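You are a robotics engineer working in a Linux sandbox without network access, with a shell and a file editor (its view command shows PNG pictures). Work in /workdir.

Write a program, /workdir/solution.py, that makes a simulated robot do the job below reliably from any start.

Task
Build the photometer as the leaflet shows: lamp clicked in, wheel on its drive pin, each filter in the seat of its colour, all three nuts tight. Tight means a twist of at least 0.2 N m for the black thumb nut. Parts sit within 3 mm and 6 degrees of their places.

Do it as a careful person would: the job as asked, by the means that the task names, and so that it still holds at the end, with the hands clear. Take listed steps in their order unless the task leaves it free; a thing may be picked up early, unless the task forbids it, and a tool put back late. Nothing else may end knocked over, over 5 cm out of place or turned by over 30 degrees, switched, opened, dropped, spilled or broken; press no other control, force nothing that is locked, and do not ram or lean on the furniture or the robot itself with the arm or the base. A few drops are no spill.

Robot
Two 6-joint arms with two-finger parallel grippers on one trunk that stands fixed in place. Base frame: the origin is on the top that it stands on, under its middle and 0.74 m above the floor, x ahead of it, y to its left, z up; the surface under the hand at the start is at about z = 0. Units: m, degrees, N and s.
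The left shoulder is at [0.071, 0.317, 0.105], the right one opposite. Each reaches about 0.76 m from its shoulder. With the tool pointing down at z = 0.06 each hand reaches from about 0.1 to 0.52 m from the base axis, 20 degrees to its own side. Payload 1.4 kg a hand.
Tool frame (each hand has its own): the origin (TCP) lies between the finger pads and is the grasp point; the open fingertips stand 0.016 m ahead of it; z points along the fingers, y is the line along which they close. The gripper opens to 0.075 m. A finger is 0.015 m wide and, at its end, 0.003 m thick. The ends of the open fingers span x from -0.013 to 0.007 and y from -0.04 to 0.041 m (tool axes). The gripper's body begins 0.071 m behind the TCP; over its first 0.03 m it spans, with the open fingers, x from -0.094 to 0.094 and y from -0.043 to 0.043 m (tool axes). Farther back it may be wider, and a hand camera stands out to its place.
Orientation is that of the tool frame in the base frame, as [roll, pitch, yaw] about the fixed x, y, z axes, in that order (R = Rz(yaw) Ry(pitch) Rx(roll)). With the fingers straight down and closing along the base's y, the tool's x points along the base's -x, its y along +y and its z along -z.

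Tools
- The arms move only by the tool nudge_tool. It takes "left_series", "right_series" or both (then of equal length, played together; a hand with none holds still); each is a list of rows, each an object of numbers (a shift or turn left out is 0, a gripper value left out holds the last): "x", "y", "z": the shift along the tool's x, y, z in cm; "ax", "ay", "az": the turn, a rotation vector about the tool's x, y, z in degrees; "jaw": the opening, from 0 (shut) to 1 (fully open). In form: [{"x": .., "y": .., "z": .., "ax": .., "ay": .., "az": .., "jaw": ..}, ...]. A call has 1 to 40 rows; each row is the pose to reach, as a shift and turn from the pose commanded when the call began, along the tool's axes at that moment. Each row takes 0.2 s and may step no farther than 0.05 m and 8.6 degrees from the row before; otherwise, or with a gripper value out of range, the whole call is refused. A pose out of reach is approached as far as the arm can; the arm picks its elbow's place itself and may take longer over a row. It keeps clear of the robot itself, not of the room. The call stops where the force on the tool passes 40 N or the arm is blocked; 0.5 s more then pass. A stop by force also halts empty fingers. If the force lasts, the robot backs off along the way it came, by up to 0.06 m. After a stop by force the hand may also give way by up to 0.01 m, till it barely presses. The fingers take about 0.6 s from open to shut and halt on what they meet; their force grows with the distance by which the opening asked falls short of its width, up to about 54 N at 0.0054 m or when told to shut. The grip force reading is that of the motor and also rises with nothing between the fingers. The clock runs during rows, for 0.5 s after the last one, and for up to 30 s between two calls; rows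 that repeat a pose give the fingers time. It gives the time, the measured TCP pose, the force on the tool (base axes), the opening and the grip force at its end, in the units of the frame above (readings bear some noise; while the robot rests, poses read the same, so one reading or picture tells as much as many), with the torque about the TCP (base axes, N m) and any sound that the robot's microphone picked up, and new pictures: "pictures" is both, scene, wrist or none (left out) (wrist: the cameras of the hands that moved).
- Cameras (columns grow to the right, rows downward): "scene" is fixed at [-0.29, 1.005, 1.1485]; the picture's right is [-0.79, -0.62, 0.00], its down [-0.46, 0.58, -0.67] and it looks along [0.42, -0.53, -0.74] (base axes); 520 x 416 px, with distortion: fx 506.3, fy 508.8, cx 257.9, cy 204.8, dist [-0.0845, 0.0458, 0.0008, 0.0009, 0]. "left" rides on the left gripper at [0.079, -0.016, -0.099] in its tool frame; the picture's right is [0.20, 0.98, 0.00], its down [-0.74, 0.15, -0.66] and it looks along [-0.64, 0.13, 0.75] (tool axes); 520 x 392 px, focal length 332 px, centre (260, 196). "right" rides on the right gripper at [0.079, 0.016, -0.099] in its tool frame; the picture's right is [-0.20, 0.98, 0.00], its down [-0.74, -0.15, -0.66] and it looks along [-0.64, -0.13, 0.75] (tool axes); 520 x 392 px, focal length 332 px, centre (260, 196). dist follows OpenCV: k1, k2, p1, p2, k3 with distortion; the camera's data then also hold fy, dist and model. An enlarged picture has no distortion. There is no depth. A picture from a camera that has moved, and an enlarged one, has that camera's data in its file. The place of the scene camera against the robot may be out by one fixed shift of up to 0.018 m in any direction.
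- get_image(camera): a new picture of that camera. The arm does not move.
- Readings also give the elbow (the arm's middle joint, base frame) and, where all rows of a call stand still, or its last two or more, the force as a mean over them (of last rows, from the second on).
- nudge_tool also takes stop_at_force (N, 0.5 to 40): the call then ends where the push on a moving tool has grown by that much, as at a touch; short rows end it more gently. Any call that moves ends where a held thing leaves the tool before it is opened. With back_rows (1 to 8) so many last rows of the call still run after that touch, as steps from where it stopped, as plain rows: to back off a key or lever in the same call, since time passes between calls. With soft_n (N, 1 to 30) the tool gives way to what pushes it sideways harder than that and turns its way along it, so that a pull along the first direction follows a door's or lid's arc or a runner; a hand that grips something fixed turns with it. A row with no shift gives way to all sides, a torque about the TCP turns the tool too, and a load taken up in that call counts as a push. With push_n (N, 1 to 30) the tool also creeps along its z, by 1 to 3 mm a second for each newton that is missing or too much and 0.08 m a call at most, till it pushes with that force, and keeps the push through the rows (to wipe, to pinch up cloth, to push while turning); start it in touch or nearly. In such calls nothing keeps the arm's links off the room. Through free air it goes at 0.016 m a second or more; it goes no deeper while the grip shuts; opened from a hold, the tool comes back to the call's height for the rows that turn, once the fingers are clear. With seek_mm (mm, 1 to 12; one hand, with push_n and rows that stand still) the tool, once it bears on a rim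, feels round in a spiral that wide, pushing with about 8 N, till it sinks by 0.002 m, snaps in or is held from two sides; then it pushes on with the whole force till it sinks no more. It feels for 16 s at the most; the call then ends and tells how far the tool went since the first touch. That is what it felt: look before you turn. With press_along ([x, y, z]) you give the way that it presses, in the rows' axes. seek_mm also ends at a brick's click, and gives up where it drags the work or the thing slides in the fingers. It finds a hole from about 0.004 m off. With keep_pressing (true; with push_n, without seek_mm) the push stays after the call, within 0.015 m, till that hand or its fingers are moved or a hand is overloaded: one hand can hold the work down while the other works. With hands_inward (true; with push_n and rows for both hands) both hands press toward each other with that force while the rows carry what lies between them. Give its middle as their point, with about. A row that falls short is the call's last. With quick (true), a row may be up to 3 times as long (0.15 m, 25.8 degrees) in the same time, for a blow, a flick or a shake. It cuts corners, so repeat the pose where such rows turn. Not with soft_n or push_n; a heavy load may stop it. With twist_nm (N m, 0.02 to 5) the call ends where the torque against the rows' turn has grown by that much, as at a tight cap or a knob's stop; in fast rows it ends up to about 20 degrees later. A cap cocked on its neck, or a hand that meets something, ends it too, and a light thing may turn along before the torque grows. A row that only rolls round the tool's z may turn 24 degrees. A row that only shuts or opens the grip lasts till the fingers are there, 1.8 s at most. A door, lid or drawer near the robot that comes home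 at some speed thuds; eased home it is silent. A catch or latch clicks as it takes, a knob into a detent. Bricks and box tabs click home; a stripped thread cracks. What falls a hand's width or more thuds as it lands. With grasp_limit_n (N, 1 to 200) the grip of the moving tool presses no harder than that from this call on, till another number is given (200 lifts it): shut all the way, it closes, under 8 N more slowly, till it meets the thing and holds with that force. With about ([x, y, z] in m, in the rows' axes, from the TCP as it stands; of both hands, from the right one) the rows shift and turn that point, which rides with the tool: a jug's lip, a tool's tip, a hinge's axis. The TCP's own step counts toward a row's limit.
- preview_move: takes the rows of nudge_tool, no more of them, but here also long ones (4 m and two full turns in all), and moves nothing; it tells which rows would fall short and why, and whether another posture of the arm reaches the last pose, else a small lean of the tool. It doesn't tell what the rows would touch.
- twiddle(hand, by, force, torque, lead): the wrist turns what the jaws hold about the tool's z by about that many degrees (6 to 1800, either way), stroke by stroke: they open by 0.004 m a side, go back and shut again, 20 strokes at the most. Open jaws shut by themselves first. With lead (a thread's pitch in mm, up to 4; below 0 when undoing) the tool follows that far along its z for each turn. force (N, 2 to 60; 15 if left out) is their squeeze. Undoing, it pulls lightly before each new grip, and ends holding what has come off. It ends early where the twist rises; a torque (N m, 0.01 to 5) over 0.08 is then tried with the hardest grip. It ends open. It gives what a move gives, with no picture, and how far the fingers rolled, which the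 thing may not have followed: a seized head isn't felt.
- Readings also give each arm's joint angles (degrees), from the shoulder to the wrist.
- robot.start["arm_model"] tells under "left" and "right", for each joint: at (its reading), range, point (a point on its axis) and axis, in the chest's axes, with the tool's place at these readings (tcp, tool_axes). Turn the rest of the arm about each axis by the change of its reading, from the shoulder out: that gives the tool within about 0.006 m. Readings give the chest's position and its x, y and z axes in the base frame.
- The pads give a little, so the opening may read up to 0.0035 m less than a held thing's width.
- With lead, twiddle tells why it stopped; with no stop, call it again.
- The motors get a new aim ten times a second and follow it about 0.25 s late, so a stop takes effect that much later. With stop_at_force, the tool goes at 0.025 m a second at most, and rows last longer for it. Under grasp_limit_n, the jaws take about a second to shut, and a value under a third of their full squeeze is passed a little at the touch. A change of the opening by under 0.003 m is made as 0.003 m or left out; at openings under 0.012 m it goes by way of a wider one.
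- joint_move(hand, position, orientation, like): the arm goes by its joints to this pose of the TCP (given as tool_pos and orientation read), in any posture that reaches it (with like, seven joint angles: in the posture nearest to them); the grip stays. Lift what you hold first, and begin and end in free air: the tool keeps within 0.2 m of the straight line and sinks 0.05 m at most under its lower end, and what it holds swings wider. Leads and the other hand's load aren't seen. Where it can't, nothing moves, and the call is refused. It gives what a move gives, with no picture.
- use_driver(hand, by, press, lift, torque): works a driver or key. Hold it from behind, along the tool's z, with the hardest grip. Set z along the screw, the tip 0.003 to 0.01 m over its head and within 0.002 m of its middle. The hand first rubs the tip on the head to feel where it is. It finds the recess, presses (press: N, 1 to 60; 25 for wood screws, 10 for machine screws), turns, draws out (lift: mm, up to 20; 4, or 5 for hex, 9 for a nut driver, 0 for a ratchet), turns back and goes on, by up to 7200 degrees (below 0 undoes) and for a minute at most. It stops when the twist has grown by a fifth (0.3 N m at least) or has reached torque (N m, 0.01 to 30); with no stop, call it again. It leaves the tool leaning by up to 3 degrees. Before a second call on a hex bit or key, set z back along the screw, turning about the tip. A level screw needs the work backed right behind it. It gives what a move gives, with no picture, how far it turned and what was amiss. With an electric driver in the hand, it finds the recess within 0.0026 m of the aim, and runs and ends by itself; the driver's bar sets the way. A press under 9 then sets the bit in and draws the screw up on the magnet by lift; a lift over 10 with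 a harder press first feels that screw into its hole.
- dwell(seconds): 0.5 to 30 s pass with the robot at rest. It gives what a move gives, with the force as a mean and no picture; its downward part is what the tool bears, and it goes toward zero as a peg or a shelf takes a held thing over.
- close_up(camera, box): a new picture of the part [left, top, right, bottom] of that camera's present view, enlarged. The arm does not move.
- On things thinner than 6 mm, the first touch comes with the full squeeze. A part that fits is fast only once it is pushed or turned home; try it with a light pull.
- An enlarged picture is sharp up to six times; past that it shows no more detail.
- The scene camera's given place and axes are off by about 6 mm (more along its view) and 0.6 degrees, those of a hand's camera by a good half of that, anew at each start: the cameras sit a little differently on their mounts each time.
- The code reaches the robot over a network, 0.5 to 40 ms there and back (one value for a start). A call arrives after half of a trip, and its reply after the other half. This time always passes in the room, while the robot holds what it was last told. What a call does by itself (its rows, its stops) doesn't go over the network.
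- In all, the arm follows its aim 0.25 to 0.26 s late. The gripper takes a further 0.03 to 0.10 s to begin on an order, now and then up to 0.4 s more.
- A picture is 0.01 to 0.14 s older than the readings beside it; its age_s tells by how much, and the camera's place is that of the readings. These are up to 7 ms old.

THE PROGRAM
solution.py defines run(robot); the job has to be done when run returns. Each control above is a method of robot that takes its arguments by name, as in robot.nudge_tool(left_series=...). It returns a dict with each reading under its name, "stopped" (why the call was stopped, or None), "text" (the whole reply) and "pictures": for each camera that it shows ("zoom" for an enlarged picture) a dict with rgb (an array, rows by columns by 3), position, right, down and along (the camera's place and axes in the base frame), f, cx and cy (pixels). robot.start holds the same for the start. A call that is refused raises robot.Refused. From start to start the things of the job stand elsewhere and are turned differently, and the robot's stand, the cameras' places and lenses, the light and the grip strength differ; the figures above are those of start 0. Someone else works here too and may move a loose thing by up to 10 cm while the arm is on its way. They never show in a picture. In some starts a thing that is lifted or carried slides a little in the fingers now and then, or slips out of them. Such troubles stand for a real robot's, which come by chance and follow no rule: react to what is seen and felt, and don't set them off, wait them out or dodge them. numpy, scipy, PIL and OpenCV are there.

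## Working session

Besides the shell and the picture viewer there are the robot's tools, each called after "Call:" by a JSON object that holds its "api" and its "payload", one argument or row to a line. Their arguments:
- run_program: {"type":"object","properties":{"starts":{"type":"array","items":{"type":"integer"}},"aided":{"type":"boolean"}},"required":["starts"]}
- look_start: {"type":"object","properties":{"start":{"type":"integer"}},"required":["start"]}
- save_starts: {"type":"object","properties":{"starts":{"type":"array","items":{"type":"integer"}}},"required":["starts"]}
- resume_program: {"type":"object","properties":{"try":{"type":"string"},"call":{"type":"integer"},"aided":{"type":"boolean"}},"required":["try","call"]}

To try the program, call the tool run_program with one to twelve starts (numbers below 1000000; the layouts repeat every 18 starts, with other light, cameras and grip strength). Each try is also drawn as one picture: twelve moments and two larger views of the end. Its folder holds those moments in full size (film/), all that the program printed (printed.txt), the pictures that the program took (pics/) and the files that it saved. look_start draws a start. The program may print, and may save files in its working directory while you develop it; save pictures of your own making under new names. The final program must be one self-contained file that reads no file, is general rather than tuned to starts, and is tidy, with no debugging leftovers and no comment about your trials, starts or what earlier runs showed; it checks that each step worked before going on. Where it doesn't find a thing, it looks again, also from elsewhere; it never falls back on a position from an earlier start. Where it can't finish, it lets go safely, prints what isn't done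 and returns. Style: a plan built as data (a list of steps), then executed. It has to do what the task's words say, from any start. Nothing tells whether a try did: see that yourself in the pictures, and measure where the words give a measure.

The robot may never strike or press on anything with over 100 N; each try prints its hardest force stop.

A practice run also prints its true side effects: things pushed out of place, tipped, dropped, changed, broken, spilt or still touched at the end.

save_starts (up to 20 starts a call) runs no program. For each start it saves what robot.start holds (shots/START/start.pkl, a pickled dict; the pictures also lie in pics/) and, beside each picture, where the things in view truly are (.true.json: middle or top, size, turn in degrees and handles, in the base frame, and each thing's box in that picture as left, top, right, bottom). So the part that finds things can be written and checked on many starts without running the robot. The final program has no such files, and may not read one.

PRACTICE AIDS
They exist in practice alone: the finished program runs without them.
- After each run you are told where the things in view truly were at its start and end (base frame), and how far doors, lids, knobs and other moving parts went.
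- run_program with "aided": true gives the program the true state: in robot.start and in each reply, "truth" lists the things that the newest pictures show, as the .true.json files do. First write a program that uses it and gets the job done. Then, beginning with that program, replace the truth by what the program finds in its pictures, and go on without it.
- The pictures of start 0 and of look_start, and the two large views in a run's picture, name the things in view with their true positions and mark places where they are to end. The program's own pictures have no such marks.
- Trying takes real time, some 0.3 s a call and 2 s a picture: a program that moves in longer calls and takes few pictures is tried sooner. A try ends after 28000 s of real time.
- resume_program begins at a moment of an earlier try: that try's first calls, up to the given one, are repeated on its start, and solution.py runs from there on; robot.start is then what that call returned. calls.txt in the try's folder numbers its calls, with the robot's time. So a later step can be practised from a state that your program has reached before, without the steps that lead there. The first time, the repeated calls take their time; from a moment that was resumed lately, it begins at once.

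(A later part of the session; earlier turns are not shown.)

```bash
cd /workdir/dev; cat brief.sh; ./brief.sh 040_start90 "15 0" "16 4" 190 | cut -c1-200 | head -150
```

```text
#!/bin/sh
# brief.sh run from to : log between two step marks without travel noise
sed -n "/^STEP $2/,/^STEP $3/p" /workdir/runs/$1/log.txt | grep -v "travel\|^#.*rest\|run<move\|regrip" | sed 's/ T\[[^]]*\]//; s/{.*}//' | cut -c1-${4:-150}
STEP 15 0 thumb nut
  fit367 measure thumb nut q0.95 n116 at[ 257.9 -113.5    4.6] d[ 0.8 -2.  -0.4 -0.1  0.1 -0. ]
  fit368 measure thumb nut q0.87 n116 at[ 258.4 -112.8    6.5] d[ 0.5  0.8  1.9 -0.1  0.1 -0. ]
  fit369 measure thumb nut q0.88 n119 at[ 257.6 -113.1    7.3] d[-0.8 -0.4  0.8 -0.1 -0.1  0. ]
#643 962s l set_fingers<take 1 p[ 267.2 -131.2   31.6] F[-1.5  4.   0.3] o26.0 
#644 968s l run<convey 25 p[404.5 176.3 135.6] F[ 6.3 -2.5  2.5] o26.0 
  fit370 line_up thumb nut q0.92 n104 at[389.  181.3 114.8] d[-0.   0.2  1.3 -0.9 -0.3 -0.1]
  fit371 see_guide guide q0.85 n520 at[323.2 200.2   1.2] d[-0.4  0.9  1.2  0.8  0.3  0.2]
  fit372 refit guide q0.91 n108 at[323.6 200.7   0.2] d[ 0.4  0.5 -1.  -0.2  0.  -0.4]
  fit373 refit guide q0.99 n96 at[323.4 199.6   0.4] d[ 0.2 -0.6 -0.7 -0.2 -0.1  0.3]
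  fit374 line_up thumb nut q0.92 n104 at[388.4 180.5 113.4] d[ 0.   0.1 -0.  -0.2 -0.2 -0. ]
  fit375 see_guide guide q0.86 n532 at[323.2 199.5   0.6] d[-0.4  0.3  0.6  0.7  0.3  0.1]
  fit376 refit guide q0.90 n113 at[323.5 200.5  -0.6] d[ 0.2  1.  -1.2 -0.2 -0.1 -0.9]
  fit377 refit guide q0.99 n98 at[323.6 199.   -0.1] d[ 0.3 -0.5 -0.7 -0.2 -0.1  0.3]
#653 976s l lower<insert 4 p[402.5 174.6 121.7] F[ 3.8 -0.7 10.5] o25.7 
  fit378 line_up thumb nut q0.92 n103 at[388.3 178.4 100.5] d[-0.  -0.   0.   0.1  0.   0. ]
  fit379 see_guide guide q0.87 n548 at[322.8 199.3   0.1] d[-0.9  0.   0.1  0.6  0.3 -0.1]
  fit380 refit guide q0.88 n114 at[323.  199.9  -0.8] d[ 0.2  0.7 -0.9 -0.3 -0.  -0.5]
  fit381 refit guide q0.99 n97 at[323.1 198.6  -0.7] d[ 0.3 -0.7 -0.8 -0.2 -0.1  0.3]
  fit382 line_up thumb nut q0.90 n103 at[393.2 180.1 110.7] d[-0.  0.  0.  0. -0. -0.]
  fit383 see_guide guide q0.85 n493 at[322.8 199.6   0.4] d[-0.8  0.4  0.4  0.7  0.2  0. ]
  fit384 refit guide q0.92 n103 at[323.2 200.4  -0.7] d[ 0.3  0.7 -1.  -0.2  0.  -0.6]
  fit385 refit guide q0.98 n94 at[323.  199.2  -0.1] d[ 0.2 -0.5 -0.5 -0.3 -0.1  0.3]
  fit386 line_up thumb nut q0.92 n103 at[390.1 179.2 109.9] d[ 0. -0. -0.  0.  0.  0.]
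  fit387 see_guide guide q0.85 n515 at[322.5 198.1   1. ] d[-1.1 -1.2  1.   0.7  0.2 -0.2]
  fit388 refit guide q0.91 n109 at[322.8 198.7  -0.1] d[ 0.3  0.6 -1.  -0.2  0.1 -0.5]
  fit389 refit guide q0.99 n95 at[322.8 197.5   0.3] d[ 0.3 -0.6 -0.7 -0.2 -0.1  0.3]
#664 984s l lower<insert 4 p[401.9 173.8 122. ] F[ 4.1 -2.1  9.5] o25.7 
  fit390 line_up thumb nut q0.92 n103 at[387.9 177.5 100.7] d[ 0.1  0.  -0.  -0.1  0.  -0. ]
  fit391 see_guide guide q0.86 n552 at[322.7 199.5   0.3] d[-0.9  0.3  0.3  0.7  0.4 -0. ]
  fit392 refit guide q0.89 n113 at[323.  200.1  -0.5] d[ 0.2  0.6 -0.8 -0.2 -0.  -0.4]
  fit393 refit guide q0.99 n96 at[323.  198.8  -0.5] d[ 0.3 -0.7 -0.8 -0.2 -0.1  0.3]
#667 1002s l feel_for_hole<insert 2 p[401.9 176.1 121.1] F[-3.9  0.3  7.3] o25.7  the left tool went since the first touch: [-0.0007, 0.001, 0.0]
#668 1003s l lower<insert 3 p[401.3 174.1 120.5] F[-3.3  0.7 13.7] o25.7 
  fit394 line_up thumb nut q0.93 n103 at[387.2 177.7  99.2] d[-0.  -0.   0.   0.1  0.   0. ]
  fit395 see_guide guide q0.86 n557 at[322.5 199.3  -1. ] d[-1.2  0.  -1.   0.5  0.5 -0.2]
  fit396 refit guide q0.89 n116 at[322.7 199.8  -1.9] d[ 0.2  0.6 -0.9 -0.3  0.  -0.4]
  fit397 refit guide q0.98 n96 at[322.7 198.6  -1.7] d[ 0.2 -0.6 -0.8 -0.2 -0.1  0.3]
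  fit398 line_up thumb nut q0.92 n103 at[393.3 180.2 107.2] d[-0.1  0.   0.   0.1 -0.   0. ]
  fit399 see_guide guide q0.85 n490 at[322.8 200.5   0.6] d[-0.8  1.3  0.6  0.6  0.4  0.1]
  fit400 refit guide q0.90 n106 at[323.  201.4  -0.4] d[ 0.2  0.8 -1.  -0.2 -0.  -0.6]
  fit401 refit guide q0.99 n93 at[323.  200.   -0.1] d[ 0.2 -0.5 -0.7 -0.2 -0.1  0.3]
  fit402 line_up thumb nut q0.92 n103 at[389.5 180.3 108.4] d[ 0. -0. -0. -0.  0.  0.]
  fit403 see_guide guide q0.85 n519 at[322.5 198.7   1.1] d[-1.1 -0.5  1.1  0.8  0.4 -0.2]
  fit404 refit guide q0.91 n112 at[322.9 199.3   0.1] d[ 0.4  0.6 -1.  -0.2  0.1 -0.4]
  fit405 refit guide q0.98 n99 at[322.9 198.1   0.4] d[ 0.3 -0.6 -0.8 -0.2 -0.1  0.3]
#679 1012s l lower<insert 4 p[401.  174.4 121.6] F[ 3.8 -1.5 11.5] o25.7 
  fit406 line_up thumb nut q0.91 n103 at[387.  178.3 100.3] d[-0.1 -0.   0.   0.   0.1  0. ]
  fit407 see_guide guide q0.86 n550 at[322.5 198.7  -0.1] d[-1.1 -0.6 -0.1  0.6  0.3 -0.2]
  fit408 refit guide q0.87 n115 at[322.7 199.2  -0.8] d[ 0.2  0.6 -0.7 -0.3 -0.  -0.4]
  fit409 refit guide q0.99 n97 at[322.8 198.   -0.8] d[ 0.3 -0.6 -0.7 -0.3 -0.1  0.3]
#682 1029s l feel_for_hole<insert 2 p[402.2 177.5 117.2] F[ 5.9 -2.1  7.7] o25.7  the left tool went since the first touch: [0.0014, 0.0023, -0.0053]
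  fit410 line_up thumb nut q0.92 n103 at[388.5 181.4  96.4] d[-0.2 -0.   0.7  1.9 -0.9  0.1]
  fit411 see_guide guide q0.88 n532 at[322.  198.9   0.5] d[-1.6 -0.3  0.5  0.5  0.2  0. ]
  fit412 refit guide q0.90 n116 at[322.3 199.3  -0. ] d[ 0.3  0.4 -0.6 -0.2  0.  -0.2]
  fit413 refit guide q0.99 n90 at[322.4 198.3  -0.2] d[ 0.3 -0.6 -0.7 -0.2 -0.1  0.4]
  fit414 line_up thumb nut q0.92 n103 at[388.3 181.3  96.4] d[-0.1 -0.1  0.1  0.3  0.1  0. ]
  fit415 see_guide guide q0.89 n532 at[322.  199.    0.6] d[-1.7 -0.2  0.6  0.4  0.2 -0. ]
  fit416 refit guide q0.90 n116 at[322.3 199.5  -0.1] d[ 0.3  0.5 -0.7 -0.2  0.  -0.3]
  fit417 refit guide q0.99 n89 at[322.3 198.4  -0.1] d[ 0.3 -0.6 -0.7 -0.2 -0.1  0.3]
#687 1035s l screw<attempt 13 p[402.8 172.2 118.2] F[ 4.1 -2.9  2.2] o25.7 
#689 1044s l screw<attempt 24 p[405.2 179.1 117. ] F[ 5.2  2.  -1.6] o25.1 
#691 1054s l screw<attempt 24 p[404.9 178.  116.5] F[ 4.1  2.1 -0.4] o25.3 
#693 1064s l screw<attempt 24 p[405.1 178.8 116.3] F[ 6.6  2.1 -1.2] o26.0 
  fit418 line_up thumb nut q0.89 n102 at[387.  178.9  96.3] d[-2.6 -8.1  1.9 -2.1  1.9 -0.1]
  fit419 see_guide guide q0.77 n871 at[321.2 196.7   2.2] d[-2.5 -2.5  2.2  0.4 -0.2 -1.3]
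  fit420 refit guide q0.89 n258 at[320.8 196.8   2. ] d[-0.4  0.1 -0.2 -0.3 -0.1 -0.1]
  fit421 refit guide q0.89 n136 at[321.2 196.2   2. ] d[ 0.1 -0.5 -0.2 -0.1 -0.2  0.3]
#697 1075s l screw<attempt 24 p[405.1 178.8 115.2] F[ 7.   1.2 -0.5] o25.7 
#699 1085s l screw<attempt 24 p[405.2 178.8 114.7] F[ 5.9  0.9 -0.9] o25.1 
#701 1095s l screw<attempt 24 p[405.2 179.7 114.2] F[6.9 1.1 0.3] o26.0 
#703 1105s l screw<attempt 24 p[405.3 180.  113.8] F[6.6 0.5 0.1] o25.7 
  fit422 line_up thumb nut q0.88 n101 at[387.  178.6  93.4] d[-0.4 -1.6 -0.3 -0.5  0.4  0. ]
  fit423 see_guide guide q0.77 n861 at[321.5 196.9   1.9] d[-2.1 -2.4  1.9  0.6 -0.3 -1. ]
  fit424 refit guide q0.87 n265 at[320.9 196.9   1.5] d[-0.6  0.1 -0.4 -0.4 -0.1 -0.2]
  fit425 refit guide q0.88 n134 at[321.5 196.4   1.5] d[-0.  -0.5 -0.4 -0.1 -0.1  0.2]
#707 1116s l screw<attempt 24 p[405.  178.9 112.6] F[ 5.7  0.8 -1.8] o25.1 
#709 1125s l screw<attempt 24 p[405.3 179.1 112.4] F[ 5.9  2.5 -0.8] o26.0 
#711 1139s l screw<attempt 40 p[405.1 179.4 111.9] F[ 5.1  1.6 -0.8] o26.0 
#713 1152s l screw<attempt 40 p[404.8 178.9 111.6] F[ 7.3  1.6 -0.4] o25.5 
  fit426 line_up thumb nut q0.89 n101 at[386.7 178.2  91.3] d[ 0.3  0.8  0.   0.  -0.2  0. ]
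  fit427 see_guide guide q0.78 n846 at[321.3 196.9   2.2] d[-2.4 -2.3  2.2  0.5 -0.3 -0.8]
  fit428 refit guide q0.89 n250 at[320.7 196.8   1.8] d[-0.6 -0.1 -0.4 -0.4 -0.2 -0.1]
  fit429 refit guide q0.85 n134 at[321.3 196.4   1.8] d[ 0.  -0.5 -0.4 -0.1 -0.1  0.4]
#717 1165s l screw<attempt 40 p[404.9 179.  110.9] F[7.4 2.1 0.1] o25.1 
#719 1178s l screw<attempt 40 p[404.9 179.  110.6] F[ 7.5  0.4 -0.4] o25.5 
#721 1192s l screw<attempt 40 p[397.  184.  108.9] F[-4.7  3.6 -0.6] o25.1  stopped in row 30 (left hand): the torque grew by the amount asked; the commanded pose is now the measured one
  fit430 line_up thumb nut q0.92 n99 at[388.5 180.   89.8] d[ 1.4 -2.5  0.1  0.6  0.6 -0. ]
  fit431 see_guide guide q0.85 n606 at[322.  197.9   2. ] d[-1.6 -1.3  2.   0.4  0.1  0.3]
  fit432 refit guide q0.94 n119 at[322.8 198.    0.7] d[ 0.8  0.  -1.2 -0.2 -0.1 -0. ]
  fit433 refit guide q0.98 n106 at[322.2 197.9   1.7] d[ 0.1 -0.  -0.3 -0.1 -0.2 -0.1]
#725 1195s l tight<screw 1 p[404.1 173.3 110.9] F[ 6.6 -1.   6. ] o25.3 
#726 1196s l tight<screw 1 p[404.1 173.5 110.9] F[ 6.7 -1.2  5.6] o25.3 
#727 1197s l tight<screw 1 p[404.1 173.1 110.8] F[-0.8  3.4  0.8] o25.3 
#728 1198s l tight<screw 1 p[404.2 173.2 110.7] F[-1.1  2.1  0.8] o25.3 
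#729 1198s l tight<screw 1 p[404.2 173.  110.8] F[0.6 1.3 2.9] o25.3 
#730 1199s l tight<screw 1 p[404.4 172.9 110.8] F[0.6 1.3 3. ] o25.3 
#731 1200s l tight<screw 1 p[404.4 172.6 110.7] F[0.6 2.2 1.8] o25.1 
#732 1200s l tight<screw 1 p[404.3 172.4 110.8] F[6.8 0.2 7.1] o25.1 
#733 1201s l tight<screw 1 p[404.4 172.3 110.7] F[-0.1  2.   1.9] o24.6 
#734 1202s l tight<screw 1 p[404.4 171.9 111. ] F[5.4 1.3 3.6] o24.6 
#735 1203s l tight<screw 1 p[404.4 171.7 111.1] F[6.2 2.2 4.8] o24.6 
#736 1203s l tight<screw 1 p[404.3 171.7 110.9] F[7.2 1.  5.3] o24.6 
#737 1204s l tight<screw 1 p[404.5 171.7 111. ] F[-0.9  2.6 -0.3] o24.6 
#738 1205s l tight<screw 1 p[404.5 171.6 110.9] F[-2.7  2.2 -0.8] o24.6 
#739 1206s l tight<screw 1 p[404.3 171.4 111.1] F[ 5.1 -0.2  4.2] o24.6 
#740 1206s l tight<screw 1 p[404.2 171.4 111. ] F[ 7.4 -0.2  5.2] o24.6 
#741 1207s l let_go<attempt 1 p[404.5 171.9 111. ] F[1.8 2.4 0.8] o24.6 
#742 1208s l set_fingers<let_go 1 p[403.5 171.1 111.1] F[-1.7  1.6 -1.6] o34.8 
#744 1210s l set_fingers<check 1 p[405.7 169.6 131.6] F[-4.7  3.1 -2.7] o39.6 
  fit434 see_guide guide q0.73 n388 at[322.1 197.8   1.1] d[-1.6 -1.5  1.1  0.7  0.1  0.1]
  fit435 refit guide q0.93 n25 at[322.9 198.1   0.4] d[ 0.8  0.3 -0.7 -0.1  0.   0.4]
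  fit436 refit guide q0.97 n106 at[322.1 197.2   0.6] d[ 0.  -0.6 -0.5 -0.1  0.1  0.1]
  fit437 check thumb nut q0.87 n118 at[388.4 179.6  88.9] d[ 1.   0.3 -0.2  0.9 -0.2  0. ]
== checkpoint 16_0 call 746 t=1210 wall=2437
STEP 16 0 thumb nut
  fit438 measure thumb nut q0.97 n116 at[288.4 -70.    3.8] d[-2.1  1.2  3.7 -0.  -0.  -0. ]
  fit439 measure thumb nut q0.90 n116 at[288.  -70.6   5.6] d[-0.4 -0.6  1.8 -0.  -0.   0. ]
  fit440 measure thumb nut q0.85 n117 at[287.9 -71.    6.9] d[-0.1 -0.3  1.3 -0.2 -0.1  0. ]
#758 1228s l set_fingers<take 1 p[295.8 -82.9  28. ] F[ 3.9 -5.   4.1] o25.7 
#759 1233s l run<convey 21 p[274.4 173.5 134.6] F[ 3.2 -3.2  1. ] o25.7 
  fit441 line_up thumb nut q0.90 n102 at[255.3 183.4 113.9] d[-0.3  0.8 -0.2 -0.6  0.3  0. ]
  fit442 see_guide guide q0.80 n1584 at[321.7 198.7   1.1] d[-1.9 -0.5  1.1  0.  -0.5 -0.2]
  fit443 refit guide q0.86 n472 at[322.4 198.9   0.4] d[ 0.7  0.2 -0.7  0.1  0.2  0.2]
  fit444 refit guide q0.93 n311 at[322.7 198.4   0.6] d[ 1.  -0.3 -0.4  0.1  0.1 -0.1]
  fit445 line_up thumb nut q0.90 n102 at[257.9 182.7 110.6] d[-0.1  0.   0.  -0.2 -0.   0. ]
  fit446 see_guide guide q0.80 n1525 at[322.3 199.5   0.9] d[-1.3  0.3  0.9  0.1 -0.5 -0.2]
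  fit447 refit guide q0.86 n442 at[323.  199.7   0.1] d[ 0.7  0.2 -0.8  0.1  0.3  0.2]
  fit448 refit guide q0.92 n313 at[323.5 199.2   0.5] d[ 1.2 -0.3 -0.4  0.1  0.2  0.1]
#768 1241s l lower<insert 4 p[274.1 174.9 121.5] F[ 1.5 -0.7  4. ] o25.7  stopped in row 4 (left hand): the force on the tool changed by as much as was asked; the commanded pose now lies on 
  fit449 line_up thumb nut q0.85 n102 at[259.6 182.5 100.5] d[ 0.  -0.   0.1  0.1 -0.1 -0. ]
  fit450 see_guide guide q0.79 n1438 at[321.9 198.8   0.7] d[-1.7 -0.4  0.7 -0.  -0.4 -0.4]
  fit451 refit guide q0.88 n415 at[322.7 199.1  -0.2] d[ 0.8  0.2 -0.9  0.2  0.3  0.2]
  fit452 refit guide q0.91 n299 at[323.1 198.5   0.3] d[ 1.2 -0.3 -0.4  0.1  0.2  0.2]
  fit453 line_up thumb nut q0.91 n102 at[258.9 180.8 113.4] d[-0.1 -0.   0.  -0.1 -0.2  0. ]
  fit454 see_guide guide q0.79 n1531 at[321.2 198.8   0.7] d[-2.4 -0.4  0.7 -0.1 -0.4 -0.6]
  fit455 refit guide q0.87 n430 at[321.9 199.   -0.1] d[ 0.7  0.1 -0.8  0.1  0.2  0.2]
  fit456 refit guide q0.92 n310 at[322.4 198.5   0.3] d[ 1.2 -0.3 -0.4  0.1  0.2  0.2]
  fit457 line_up thumb nut q0.90 n102 at[255.9 183.4 110.5] d[ 0.   0.  -0.1 -0.1  0.1 -0. ]
  fit458 see_guide guide q0.80 n1535 at[321.6 199.2   0.8] d[-2.1 -0.   0.8  0.  -0.3 -0.6]
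  fit459 refit guide q0.87 n447 at[322.3 199.5  -0. ] d[ 0.7  0.2 -0.8  0.1  0.3  0.2]
  fit460 refit guide q0.93 n308 at[322.7 198.9   0.4] d[ 1.1 -0.3 -0.4  0.1  0.2  0.2]
#779 1250s l lower<insert 4 p[272.1 175.4 120.4] F[ 1.6 -2.3 16.8] o25.7 
  fit461 line_up thumb nut q0.83 n102 at[257.7 183.2  99.4] d[ 0.   0.   0.   0.1 -0.  -0. ]
  fit462 see_guide guide q0.80 n1445 at[321.7 199.8  -0.2] d[-1.9  0.5 -0.2 -0.1 -0.3 -0.5]
  fit463 refit guide q0.88 n416 at[322.4 200.   -1. ] d[ 0.7  0.3 -0.9  0.1  0.3  0.2]
  fit464 refit guide q0.92 n301 at[322.9 199.4  -0.6] d[ 1.2 -0.3 -0.4  0.1  0.1  0.2]
#782 1268s l feel_for_hole<insert 2 p[272.  175.1 121.1] F[-0.6 -0.3  7.4] o25.7  the left tool went since the first touch: [0.0001, 0.0006, 0.0001]
#783 1269s l lower<insert 3 p[272.6 176.3 120. ] F[-0.7 -0.6 17.9] o25.7 
  fit465 line_up thumb nut q0.85 n102 at[258.2 184.   98.9] d[ 0.1 -0.1 -0.1  0.1 -0.2 -0. ]
```

```bash
cd /workdir/dev; ./brief.sh 040_start90 "16 0" "16 4" 230 | grep -v "refit" | cut -c1-230 | sed -n 22,130p
```

```text
#783 1269s l lower<insert 3 p[272.6 176.3 120. ] F[-0.7 -0.6 17.9] o25.7 
  fit465 line_up thumb nut q0.85 n102 at[258.2 184.   98.9] d[ 0.1 -0.1 -0.1  0.1 -0.2 -0. ]
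  fit466 see_guide guide q0.80 n1459 at[321.8 199.7  -0.7] d[-1.8  0.5 -0.7 -0.2 -0.4 -0.3]
  fit469 line_up thumb nut q0.88 n102 at[262.  179.1 107.9] d[-0.   0.   0.  -0.1  0.   0. ]
  fit470 see_guide guide q0.79 n1504 at[321.  198.2   0.7] d[-2.7 -1.   0.7 -0.1 -0.4 -0.6]
  fit473 line_up thumb nut q0.90 n102 at[258.9 181.5 110.9] d[-0.   0.   0.  -0.1 -0.1  0. ]
  fit474 see_guide guide q0.79 n1537 at[320.7 198.7   1. ] d[-3.  -0.5  1.  -0.1 -0.5 -0.5]
#794 1279s l lower<insert 4 p[270.9 175.7 120.4] F[ 1.9 -2.4 16.5] o25.7 
  fit477 line_up thumb nut q0.84 n102 at[256.6 183.4  99.4] d[ 0.   0.   0.   0.2  0.1 -0. ]
  fit478 see_guide guide q0.79 n1450 at[321.8 199.4  -0.3] d[-1.9  0.2 -0.3 -0.1 -0.5 -0.4]
#797 1297s l feel_for_hole<insert 2 p[271.3 176.6 120.8] F[ 1.7 -1.7  9. ] o25.7  the left tool went since the first touch: [0.0001, 0.0005, 0.0]
#798 1298s l lower<insert 3 p[271.2 177.2 119.7] F[-1.3 -0.5 17.2] o25.7 
  fit481 line_up thumb nut q0.84 n101 at[256.8 184.8  99.2] d[ 0.2 -0.3  0.4  1.1 -1.6 -0. ]
  fit482 see_guide guide q0.80 n1450 at[322.4 200.9  -0.1] d[-1.2  1.7 -0.1 -0.  -0.2 -0.3]
  fit485 line_up thumb nut q0.84 n101 at[264.9 177.4 107.4] d[ 0.1 -0.1  0.   0.3 -0.4 -0. ]
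  fit486 see_guide guide q0.78 n1528 at[321.1 199.    1. ] d[-2.5 -0.2  1.  -0.1 -0.2 -0.4]
  fit489 line_up thumb nut q0.87 n101 at[258.3 182.5 111. ] d[ 0.  -0.1  0.1  0.3 -0.5 -0. ]
  fit490 see_guide guide q0.80 n1563 at[321.  200.3   1.1] d[-2.7  1.   1.1 -0.1 -0.2 -0.3]
#809 1307s l lower<insert 4 p[271.5 175.7 119.6] F[ 2.  -2.3 13.7] o25.7 
  fit493 line_up thumb nut q0.86 n101 at[257.  184.4  99.7] d[-0.   0.2 -0.  -0.3  0.6  0. ]
  fit494 see_guide guide q0.80 n1490 at[321.7 199.6   0.1] d[-2.   0.3  0.1 -0.  -0.3 -0.5]
#812 1325s l feel_for_hole<insert 2 p[268.4 180.6 120.8] F[-2.5  0.9 -1. ] o25.7  the left tool went since the first touch: [-0.003, 0.0038, 0.0002]
#813 1326s l lower<insert 4 p[267.8 181.2 119.4] F[-0.3 -1.3 11.6] o25.7 
  fit497 line_up thumb nut q0.84 n101 at[253.  189.8  99.6] d[ 0.  -0.1 -0.1 -0.  -0.2 -0. ]
  fit498 see_guide guide q0.80 n1574 at[321.9 199.4  -0.1] d[-1.7  0.2 -0.1 -0.1 -0.5 -0.4]
  fit501 line_up thumb nut q0.87 n101 at[262.1 178.9 109.5] d[ 0.  -0.   0.   0.1 -0.1 -0. ]
  fit502 see_guide guide q0.80 n1522 at[320.5 199.7   0.7] d[-3.1  0.5  0.7 -0.3 -0.3 -0.4]
  fit505 line_up thumb nut q0.85 n101 at[258.1 181.7 110.6] d[-0.   0.   0.1  0.1  0.   0. ]
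  fit506 see_guide guide q0.80 n1525 at[320.5 200.5   1.1] d[-3.1  1.3  1.1 -0.3 -0.4 -0.2]
#824 1336s l lower<insert 4 p[271.9 176.2 119.3] F[ 1.7 -4.9 15.5] o25.7 
  fit509 line_up thumb nut q0.84 n101 at[257.3 184.5  99.4] d[-0.   0.1  0.  -0.1  0.2  0. ]
  fit510 see_guide guide q0.79 n1483 at[321.8 200.1  -0.2] d[-1.9  0.8 -0.2 -0.1 -0.4 -0.3]
#827 1354s l feel_for_hole<insert 2 p[268.6 175.4 120.5] F[ 2.7 -3.6 10.1] o25.7  the left tool went since the first touch: [-0.0014, -0.001, 0.0]
#828 1355s l lower<insert 4 p[269.4 176.8 118.8] F[ 0.2 -3.1 13.9] o25.7 
  fit513 line_up thumb nut q0.86 n101 at[255.  184.3  99.3] d[ 0.4 -0.6  0.4  1.9 -2.4 -0. ]
  fit514 see_guide guide q0.80 n1472 at[319.4 200.7  -0.3] d[-4.2  1.5 -0.3 -0.5 -0.3 -0.3]
!! 16 0 Trouble('the thumb nut does not go in') insert<attempt
== checkpoint 16_1 call 830 t=1355 wall=2823
STEP 16 1 thumb nut
#831 1387s l run<convey 16 p[180.5  69.4  29.5] F[-0.1  0.4  2. ] o25.7 
#834 1390s l lower<set_down 3 p[189.8  65.8  20. ] F[-0.2 -0.2  3.1] o25.7 
#835 1391s l lower<set_down 3 p[189.9  65.8  19.5] F[ 1.2 -4.4 11.6] o25.7 
#836 1392s l let_go<set_down 1 p[190.   66.   19.8] F[ 1.  -3.5  7.4] o25.7 
#837 1393s l set_fingers<let_go 1 p[190.7  65.6  18.6] F[ 0.5 -0.5  1. ] o35.6 
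  rec517 thumb nut 1p q0.86 n49 lead[180.4  80.    8.6] mid[180.9  78.9   8.4] lean3 1s
  rec518 thumb nut 2p q0.93 n98 lead[180.4  80.    8.6] mid[181.   78.6   8.2] lean1 4s
  rec519 thumb nut 3p q0.82 n149 lead[180.4  80.    8.6] mid[180.6  78.5   9. ] lean1 6s
  fit520 measure thumb nut q0.97 n116 at[181.6  78.4  -0.7] d[ 1.1 -0.  -1.7  0.  -0.   0. ]
  fit521 measure thumb nut q0.91 n116 at[181.3  78.9   0.4] d[-0.3  0.5  1.1 -0.  -0.   0. ]
  fit522 measure thumb nut q0.87 n118 at[181.3  79.    1.4] d[-0.   0.2  1.  -0.  -0.   0. ]
#860 1434s l set_fingers<take 1 p[191.3  68.   21.5] F[ 1.3 -5.   2.8] o25.1 
#861 1438s l run<convey 15 p[271.  173.4 133.3] F[ 2.6 -1.7  1.1] o25.1 
  fit523 line_up thumb nut q0.89 n101 at[257.4 181.1 113.7] d[-0.5  0.4 -0.1 -0.2 -0.4  0. ]
  fit524 see_guide guide q0.81 n1528 at[322.5 200.1   1. ] d[-1.1  0.8  1.  -0.  -0.5 -0. ]
  fit527 line_up thumb nut q0.90 n100 at[257.6 184.7 112. ] d[ 0.1  0.  -0.1  0.2 -0.1 -0. ]
  fit528 see_guide guide q0.81 n1505 at[322.5 199.9   0.8] d[-1.2  0.6  0.8 -0.  -0.5 -0.2]
#870 1446s l lower<insert 4 p[272.5 178.4 119.6] F[ 1.8 -1.  13.9] o25.1 
  fit531 line_up thumb nut q0.91 n100 at[259.  184.   99.8] d[-0.1  0.   0.1 -0.   0.1 -0. ]
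  fit532 see_guide guide q0.81 n1435 at[321.9 198.4   0.1] d[-1.7 -0.9  0.1 -0.1 -0.6 -0.4]
  fit535 line_up thumb nut q0.88 n101 at[261.  178.8 109.8] d[ 0.  -0.1 -0.  -0.2 -0.1  0. ]
  fit536 see_guide guide q0.81 n1541 at[321.8 198.4   0.8] d[-1.8 -0.9  0.8 -0.1 -0.5 -0.4]
  fit539 line_up thumb nut q0.90 n101 at[258.4 181.  110.5] d[-0.   0.   0.   0.1  0.  -0. ]
  fit540 see_guide guide q0.81 n1506 at[322.3 199.6   1.3] d[-1.3  0.4  1.3 -0.  -0.5 -0.1]
#881 1455s l lower<insert 4 p[271.7 178.7 119.4] F[ 1.6 -1.6 15.8] o25.1 
  fit543 line_up thumb nut q0.91 n100 at[258.4 184.2  99.6] d[ 0.   0.   0.   0.2 -0.  -0. ]
  fit544 see_guide guide q0.82 n1420 at[322.3 200.   -0.1] d[-1.4  0.7 -0.1 -0.1 -0.5 -0.3]
#884 1473s l feel_for_hole<insert 2 p[271.7 178.5 119.8] F[-4.1  2.6  5.2] o25.1  the left tool went since the first touch: [0.0, 0.0006, 0.0001]
#885 1474s l lower<insert 3 p[271.4 178.6 119.2] F[ 1.3 -0.7 20.2] o25.1 
  fit547 line_up thumb nut q0.89 n100 at[258.  184.2  99.5] d[-0.1  0.   0.1 -0.1  0.1  0. ]
  fit548 see_guide guide q0.81 n1434 at[322.2 199.2  -0.2] d[-1.4 -0.1 -0.2 -0.1 -0.5 -0.4]
  fit551 line_up thumb nut q0.87 n100 at[264.9 176.6 106.8] d[-0.   0.  -0.  -0.   0.2  0. ]
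  fit552 see_guide guide q0.81 n1544 at[321.8 198.2   0.9] d[-1.9 -1.   0.9 -0.  -0.5 -0.4]
  fit555 line_up thumb nut q0.90 n100 at[259.1 181.5 110.5] d[ 0.  -0.  -0.   0.  -0.1  0. ]
  fit556 see_guide guide q0.81 n1515 at[322.2 199.6   1.1] d[-1.4  0.4  1.1 -0.1 -0.6 -0.1]
#896 1484s l lower<insert 4 p[272.1 178.9 119.5] F[-1.3  1.2 11.9] o25.1 
  fit559 line_up thumb nut q0.91 n100 at[258.7 184.2  99.7] d[-0.   0.   0.1 -0.   0.   0. ]
  fit560 see_guide guide q0.82 n1439 at[321.9 198.5  -0.2] d[-1.7 -0.8 -0.2 -0.1 -0.6 -0.4]
#899 1502s l feel_for_hole<insert 2 p[272.7 180.2 119.6] F[-1.1  0.8  6.5] o25.1  the left tool went since the first touch: [0.0003, 0.0009, 0.0]
#900 1503s l lower<insert 3 p[272.2 179.5 119. ] F[ 1.1  0.2 20.5] o25.1 
  fit563 line_up thumb nut q0.89 n100 at[258.7 185.   99.3] d[-0.  0.  0.  0.  0. -0.]
  fit564 see_guide guide q0.81 n1439 at[322.3 198.9  -0.4] d[-1.3 -0.4 -0.4 -0.  -0.4 -0.4]
  fit567 line_up thumb nut q0.87 n101 at[265.4 175.9 107.1] d[ 0.1 -0.1 -0.1 -0.2 -0.   0. ]
  fit568 see_guide guide q0.81 n1540 at[322.2 198.4   1. ] d[-1.4 -0.8  1.  -0.  -0.5 -0.3]
  fit571 line_up thumb nut q0.91 n101 at[258.4 181.4 110.7] d[ 0.  -0.   0.   0.  -0.1  0. ]
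  fit572 see_guide guide q0.81 n1511 at[322.2 199.8   1.1] d[-1.5  0.5  1.1 -0.1 -0.5 -0.2]
#911 1513s l lower<insert 4 p[272.4 178.8 120.2] F[ 1.7 -2.  11.6] o25.1 
  fit575 line_up thumb nut q0.91 n101 at[259.  184.4 100.4] d[-0.1  0.   0.1  0.1  0.1 -0. ]
  fit576 see_guide guide q0.81 n1432 at[321.9 198.9   0.6] d[-1.7 -0.3  0.6 -0.1 -0.6 -0.5]
#914 1531s l feel_for_hole<insert 2 p[272.8 180.  119.7] F[-0.9  0.1  5.5] o25.1  the left tool went since the first touch: [-0.0001, 0.0007, 0.0]
#915 1532s l lower<insert 3 p[272. 179. 119.] F[ 1.3  0.1 20.7] o25.1 
  fit579 line_up thumb nut q0.91 n100 at[258.5 184.5  99.2] d[ 0.   0.  -0.  -0.   0.1  0. ]
  fit580 see_guide guide q0.82 n1446 at[321.8 198.8  -0.4] d[-1.8 -0.5 -0.4 -0.1 -0.4 -0.5]
  fit583 line_up thumb nut q0.88 n100 at[263.6 178.1 108.6] d[ 0.1 -0.  -0.1  0.  -0.1 -0. ]
  fit584 see_guide guide q0.81 n1563 at[321.9 198.6   1. ] d[-1.7 -0.6  1.  -0.1 -0.4 -0.3]
  fit587 line_up thumb nut q0.90 n100 at[259.1 182.4 110.9] d[ 0.  0.  0.  0.  0. -0.]
  fit588 see_guide guide q0.81 n1519 at[322.4 199.4   1.1] d[-1.3  0.2  1.1 -0.  -0.6 -0.1]
#926 1542s l lower<insert 4 p[271.5 178.  119.6] F[ 0.4 -1.4 15.2] o25.1 
  fit591 line_up thumb nut q0.88 n100 at[258.1 183.3  99.8] d[-0.  0.  0.  0. -0. -0.]
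  fit592 see_guide guide q0.82 n1424 at[322.1 199.2   0. ] d[-1.6 -0.1  0.  -0.1 -0.6 -0.3]
#929 1560s l feel_for_hole<insert 2 p[269.9 171.5 114.7] F[-2.1  8.3  6.7] o25.3  the left tool went since the first touch: [-0.0012, -0.0036, -0.0044]
  fit595 line_up thumb nut q0.88 n101 at[256.5 178.3  95.4] d[ 0.2 -0.4 -0.  -0.8 -2.9  0.1]
  fit596 see_guide guide q0.82 n1418 at[321.8 195.8   0.2] d[-1.8 -3.4  0.2 -0.  -0.8 -0.2]
  fit599 line_up thumb nut q0.90 n101 at[256.4 178.1  95.4] d[-0.  -0.1  0.  -0.5 -0.2  0. ]
  fit600 see_guide guide q0.82 n1417 at[321.7 195.7   0.1] d[-2.  -3.6  0.1 -0.1 -0.9 -0.2]
#934 1566s l screw<attempt 12 p[270.6 168.8 116.7] F[-0.9 -0.5 10.5] o25.1 
#936 1571s l let_go<attempt 1 p[285.4 152.1 109.6] F[-0.2  1.2  2.2] o0.0 
#937 1572s l set_fingers<let_go 1 p[293.4 147.2 111. ] F[2.2 0.4 2.1] o35.0 
== checkpoint 16_2 call 938 t=1574 wall=3424
STEP 16 2 thumb nut
```

```bash
cd /workdir/dev; grep -n "^#93[0-9]" ../runs/040_start90/log.txt | cut -c1-330; sed -n "/^STEP 16 2/,\$p" ../runs/040_start90/log.txt | grep -v "refit" | cut -c1-260 | head -70; head -c 2500 ../runs/040_start90/printed.txt
```

```text
1164:#934 1566s l screw<attempt 12 p[270.6 168.8 116.7] F[-0.9 -0.5 10.5] T[0.25, 0.33, 0.03] o25.1 {'twist_nm': 0.25}
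1165:#935 1570s l regrip<screw 16 p[280.7 163.8 112.2] F[ 0.5 -0.4 -0.7] T[0.0, -0.07, -0.06] o0.0 {'quick': True, 'grasp_limit_n': 40}
1166:#936 1571s l let_go<attempt 1 p[285.4 152.1 109.6] F[-0.2  1.2  2.2] T[0.05, 0.01, -0.04] o0.0 
1167:#937 1572s l set_fingers<let_go 1 p[293.4 147.2 111. ] F[2.2 0.4 2.1] T[0.04, 0.01, 0.01] o35.0 
1168:#938 1574s l run<move 5 p[290.  148.4 128. ] F[-0.9  0.3 -2.5] T[0.01, -0.01, 0.01] o35.0 
1172:#939 1576s l run<travel 6 p[266.5 129.2 200.5] F[ 1.  -0.2 -1.8] T[-0.03, -0.02, -0.02] o75.0 
STEP 16 2 thumb nut
#939 1576s l run<travel 6 p[266.5 129.2 200.5] F[ 1.  -0.2 -1.8] T[-0.03, -0.02, -0.02] o75.0 
  rec603 thumb nut 1p q0.80 n51 lead[257.7 181.1 100.2] mid[255.2 179.2 103.7] lean0 1s
#943 1580s l run<travel 9 p[283.5 226.9 161.5] F[-3.9 -0.6 -3. ] T[0.03, -0.02, 0.03] o75.0 
  rec604 thumb nut 2p q0.86 n103 lead[257.7 181.1 100.2] mid[253.5 178.1 103.8] lean0 4s
#948 1591s l run<travel 22 p[256.2 160.1 158.9] F[ 3.  -1.   2.6] T[0.03, 0.04, 0.02] o75.0 
  rec605 thumb nut 3p q0.75 n154 lead[257.7 181.1 100.2] mid[253.4 177.6 103.8] lean0 7s
#953 1606s l run<travel 17 p[268.4 171.1 192.7] F[-3.6  0.4 -3.9] T[-0.05, -0.03, -0.01] o42.7 
  fit606 measure thumb nut q0.96 n116 at[255.9 179.3  93.4] d[ 2.5  1.8 -2.4  0.1 -0.  -0. ]
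  fit607 measure thumb nut q0.91 n116 at[255.3 179.3  94.6] d[-0.6 -0.   1.2  0.  -0.  -0. ]
#957 1609s l run<move 6 p[264.4 176.8 137.3] F[ 2.6 -2.1  1.9] T[-0.01, 0.04, 0.0] o42.7 
#958 1610s l run<move 2 p[268.  174.  133.1] F[ 1.9 -0.8  1.6] T[0.0, 0.06, -0.04] o42.7 
  fit608 measure thumb nut q0.92 n118 at[254.5 178.   95.2] d[-0.9 -1.3  0.6  0.   0.   0. ]
#960 1612s l run<move 4 p[268.2 173.5 119.2] F[2.8 0.1 2.3] T[0.03, 0.05, -0.02] o42.7 
#961 1612s l run<move 2 p[266.7 172.6 116.2] F[ 1.7 -0.6  1.8] T[0.03, 0.05, -0.05] o42.7 
#962 1614s l set_fingers<take 1 p[266.8 172.6 116.2] F[ 1.  -0.8  0.9] T[0.11, 0.0, -0.05] o25.3 {'grasp_limit_n': 40}
#963 1617s l run<convey 11 p[275.9 171.  131.2] F[ -4.1   1.3 -17.7] T[-0.3, -0.03, 0.06] o25.3 
#964 1618s l run<move 3 p[275.7 171.3 132.4] F[  0.6   2.3 -22.2] T[-0.39, 0.2, 0.1] o25.3 
  fit609 line_up thumb nut q0.92 n101 at[261.1 177.2 110.7] d[-1.4  0.7 -0.5  5.6 -1.4  0.2]
  fit610 see_guide guide q0.49 n1505 at[321.9 200.3   4.8] d[-1.7  1.1  4.8 -2.8 -0.3  0.1]
#967 1621s l run<move 4 p[281.9 174.6 142.7] F[  2.2  -0.7 -20.6] T[-0.24, 0.01, 0.05] o25.3 
  fit613 line_up thumb nut q0.94 n101 at[267.  180.  119.7] d[-0.5 -0.2 -1.1  4.6 -0.2  0.4]
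  fit614 see_guide guide q0.36 n1666 at[328.3 201.7  11.7] d[ 4.6  2.5 11.7 -2.1  0.2  0.5]
!! 16 2 Trouble('the base is not seen') see_guide<line_up<line_up<hover<insert<attempt
== checkpoint 16_3 call 969 t=1621 wall=3504
STEP 16 3 thumb nut
#970 1652s l run<convey 16 p[252.5 140.7 111.4] F[-1.4  2.4 -3.2] T[0.01, -0.09, -0.1] o26.4  stops so far: 1, the hardest at 52 N stopped in row 9 (left hand): the force on the tool passed its limit at 52 N (the readings are from after the stop); the commande
!! 16 3 Trouble('a move was stopped: stopped in row 9 (left hand): the force on the tool passed its limit at 52 N (the readings are from after the stop); the commanded pose is now the measured one') run<convey<set_down<attempt
== checkpoint 16_4 call 970 t=1652 wall=3641
STEP 16 4 thumb nut
#971 1681s l run<convey 16 p[245.5 126.5 106.3] F[ 0.8 -3.1 14.9] T[0.17, 0.27, -0.01] o26.6  stops so far: 2, the hardest at 61 N stopped in row 9 (left hand): the force on the tool passed its limit at 61 N (the readings are from after the stop); the commande
!! 16 4 Trouble('a move was stopped: stopped in row 9 (left hand): the force on the tool passed its limit at 61 N (the readings are from after the stop); the commanded pose is now the measured one') run<convey<set_down<attempt
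== checkpoint 16_5 call 971 t=1681 wall=3754
STEP 16 5 thumb nut
#972 1711s l run<convey 15 p[242.3 118.3 107.8] F[ 0.1  0.4 12. ] T[-0.15, 0.41, 0.03] o26.4  stops so far: 3, the hardest at 61 N stopped in row 8 (left hand): the force on the tool passed its limit at 57 N (the readings are from after the stop); the commande
!! 16 5 Trouble('a move was stopped: stopped in row 8 (left hand): the force on the tool passed its limit at 57 N (the readings are from after the stop); the commanded pose is now the measured one') run<convey<set_down<attempt
== checkpoint 16_6 call 972 t=1711 wall=3912
STEP 16 6 thumb nut
#973 1743s l run<convey 13 p[242.1 118.  108. ] F[0.1 1.5 9.2] T[-0.54, 0.44, 0.11] o26.4  stops so far: 4, the hardest at 61 N stopped in row 6 (left hand): the force on the tool passed its limit at 48 N (the readings are from after the stop); the commanded p
!! 16 6 Trouble('a move was stopped: stopped in row 6 (left hand): the force on the tool passed its limit at 48 N (the readings are from after the stop); the commanded pose is now the measured one') run<convey<set_down<attempt
== checkpoint 16_7 call 973 t=1743 wall=4062
STEP 16 7 thumb nut
#974 1775s l run<convey 13 p[242.7 118.1 108.6] F[-0.2  0.9  6.3] T[-0.23, 0.14, 0.06] o26.4  stops so far: 5, the hardest at 65 N stopped in row 6 (left hand): the force on the tool passed its limit at 65 N (the readings are from after the stop); the commande
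!! 16 7 Trouble('a move was stopped: stopped in row 6 (left hand): the force on the tool passed its limit at 65 N (the readings are from after the stop); the commanded pose is now the measured one') run<convey<set_down<attempt
== checkpoint 16_8 call 974 t=1775 wall=4263
STEP 16 8 thumb nut
#975 1806s l run<convey 14 p[242.7 117.3 107.4] F[ 0.7 -5.6 17. ] T[0.06, 0.3, 0.06] o26.8  stops so far: 6, the hardest at 68 N stopped in row 6 (left hand): the force on the tool passed its limit at 68 N (the readings are from after the stop); the commanded 
!! 16 8 Trouble('a move was stopped: stopped in row 6 (left hand): the force on the tool passed its limit at 68 N (the readings are from after the stop); the commanded pose is now the measured one') run<convey<set_down<attempt
== checkpoint 16_9 call 975 t=1806 wall=4419
STEP 16 9 thumb nut
#976 1838s l run<convey 12 p[241.7 118.2 105.8] F[ 0.1  1.8 14.1] T[-0.29, 0.4, 0.04] o26.8  stops so far: 7, the hardest at 68 N stopped in row 5 (left hand): the force on the tool passed its limit at 61 N (the readings are from after the stop); the commanded
!! 16 9 Trouble('a move was stopped: stopped in row 5 (left hand): the force on the tool passed its limit at 61 N (the readings are from after the stop); the commanded pose is now the measured one') run<convey<set_down<attempt
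== checkpoint 16_10 call 976 t=1838 wall=4608
STEP 16 10 thumb nut
#977 1869s l run<convey 13 p[242.  117.2 109.1] F[-0.2 -0.1 17. ] T[-0.4, 0.63, 0.11] o26.8  stops so far: 8, the hardest at 68 N stopped in row 5 (left hand): the force on the tool passed its limit at 48 N (the readings are from after the stop); the commanded
!! 16 10 Trouble('a move was stopped: stopped in row 5 (left hand): the force on the tool passed its limit at 48 N (the readings are from after the stop); the commanded pose is now the measured one') run<convey<set_down<attempt
== checkpoint 16_11 call 977 t=1869 wall=4800
STEP 16 11 thumb nut
#978 1901s l run<convey 13 p[242.4 117.6 109. ] F[ 0.  -0.8 17.7] T[-0.22, 0.77, 0.07] o26.6  stops so far: 9, the hardest at 68 N stopped in row 5 (left hand): the force on the tool passed its limit at 46 N (the readings are from after the stop); the commande
!! 16 11 Trouble('a move was stopped: stopped in row 5 (left hand): the force on the tool passed its limit at 46 N (the readings are from after the stop); the commanded pose is now the measured one') run<convey<set_down<attempt
#979 1932s l run<convey 14 p[242.2 117.5 107.8] F[ 2.6 -2.5 17.9] T[-0.31, 0.82, 0.18] o26.8  stops so far: 10, the hardest at 68 N stopped in row 5 (left hand): the force on the tool passed its limit at 56 N (the readings are from after the stop); the command
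#980 1933s l let_go<<lambda> 1 p[242.1 117.2 109. ] F[-1.1 -1.5 18.3] T[-0.32, 0.66, 0.1] o26.8  stops so far: 10, the hardest at 68 N
#981 1934s l set_fingers<let_go 1 p[244.7 118.4 110.6] F[ 1.  -4.  20.3] T[-0.04, 0.42, 0.04] o34.5  stops so far: 10, the hardest at 68 N
#982 1936s l run<move 5 p[243.  117.4 123. ] F[-0.2  1.2 -1.9] T[-0.04, -0.07, -0.01] o34.8  stops so far: 10, the hardest at 68 N
#983 1942s l run<travel 31 p[286.2 508.2 322.8] F[ 0.1  0.  -1.2] T[0.11, 0.0, 0.01] o34.8  stops so far: 10, the hardest at 68 N
[12.0 call 537 take<attempt] Trying again: the fingers do not get round the spacer.
[16.0 call 830 insert<attempt] Trying again: the thumb nut does not go in.
[16.1 call 938 check_grip<regrip<screw<attempt] Trying again: the fingers do not hold the thumb nut.
[16.2 call 969 see_guide<line_up<line_up<hover<insert<attempt] Trying again: the base is not seen.
[16.3 call 970 run<convey<set_down<attempt] Trying again: a move was stopped: stopped in row 9 (left hand): the force on the tool passed its limit at 52 N (the readings are from after the stop); the commanded pose is now the measured one.
[16.4 call 971 run<convey<set_down<attempt] Trying again: a move was stopped: stopped in row 9 (left hand): the force on the tool passed its limit at 61 N (the readings are from after the stop); the commanded pose is now the measured one.
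[16.5 call 972 run<convey<set_down<attempt] Trying again: a move was stopped: stopped in row 8 (left hand): the force on the tool passed its limit at 57 N (the readings are from after the stop); the commanded pose is now the measured one.
[16.6 call 973 run<convey<set_down<attempt] Trying again: a move was stopped: stopped in row 6 (left hand): the force on the tool passed its limit at 48 N (the readings are from after the stop); the commanded pose is now the measured one.
[16.7 call 974 run<convey<set_down<attempt] Trying again: a move was stopped: stopped in row 6 (left hand): the force on the tool passed its limit at 65 N (the readings are from after the stop); the commanded pose is now the measured one.
[16.8 call 975 run<convey<set_down<attempt] Trying again: a move was stopped: stopped in row 6 (left hand): the force on the tool passed its limit at 68 N (the readings are from after the stop); the commanded pose is now the measured one.
[16.9 call 976 run<convey<set_down<attempt] Trying again: a move was stopped: stopped in row 5 (left hand): the force on the tool passed its limit at 61 N (the readings are from after the stop); the commanded pose is now the measured one.
[16.10 call 977 run<convey<set_down<attempt] Trying again: a move was stopped: stopped in row 5 (left hand): the force on the tool passed its limit at 48 N (the readings are from after the stop); the commanded pose is now the measured one.
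[16.11 call 978 run<convey<set_down<attempt] Trying again: a move was stopped: stopped in row 5 (left hand): the force on the tool passed its limit at 46 N (the readings are from after the stop); the commanded pose is now the me
```

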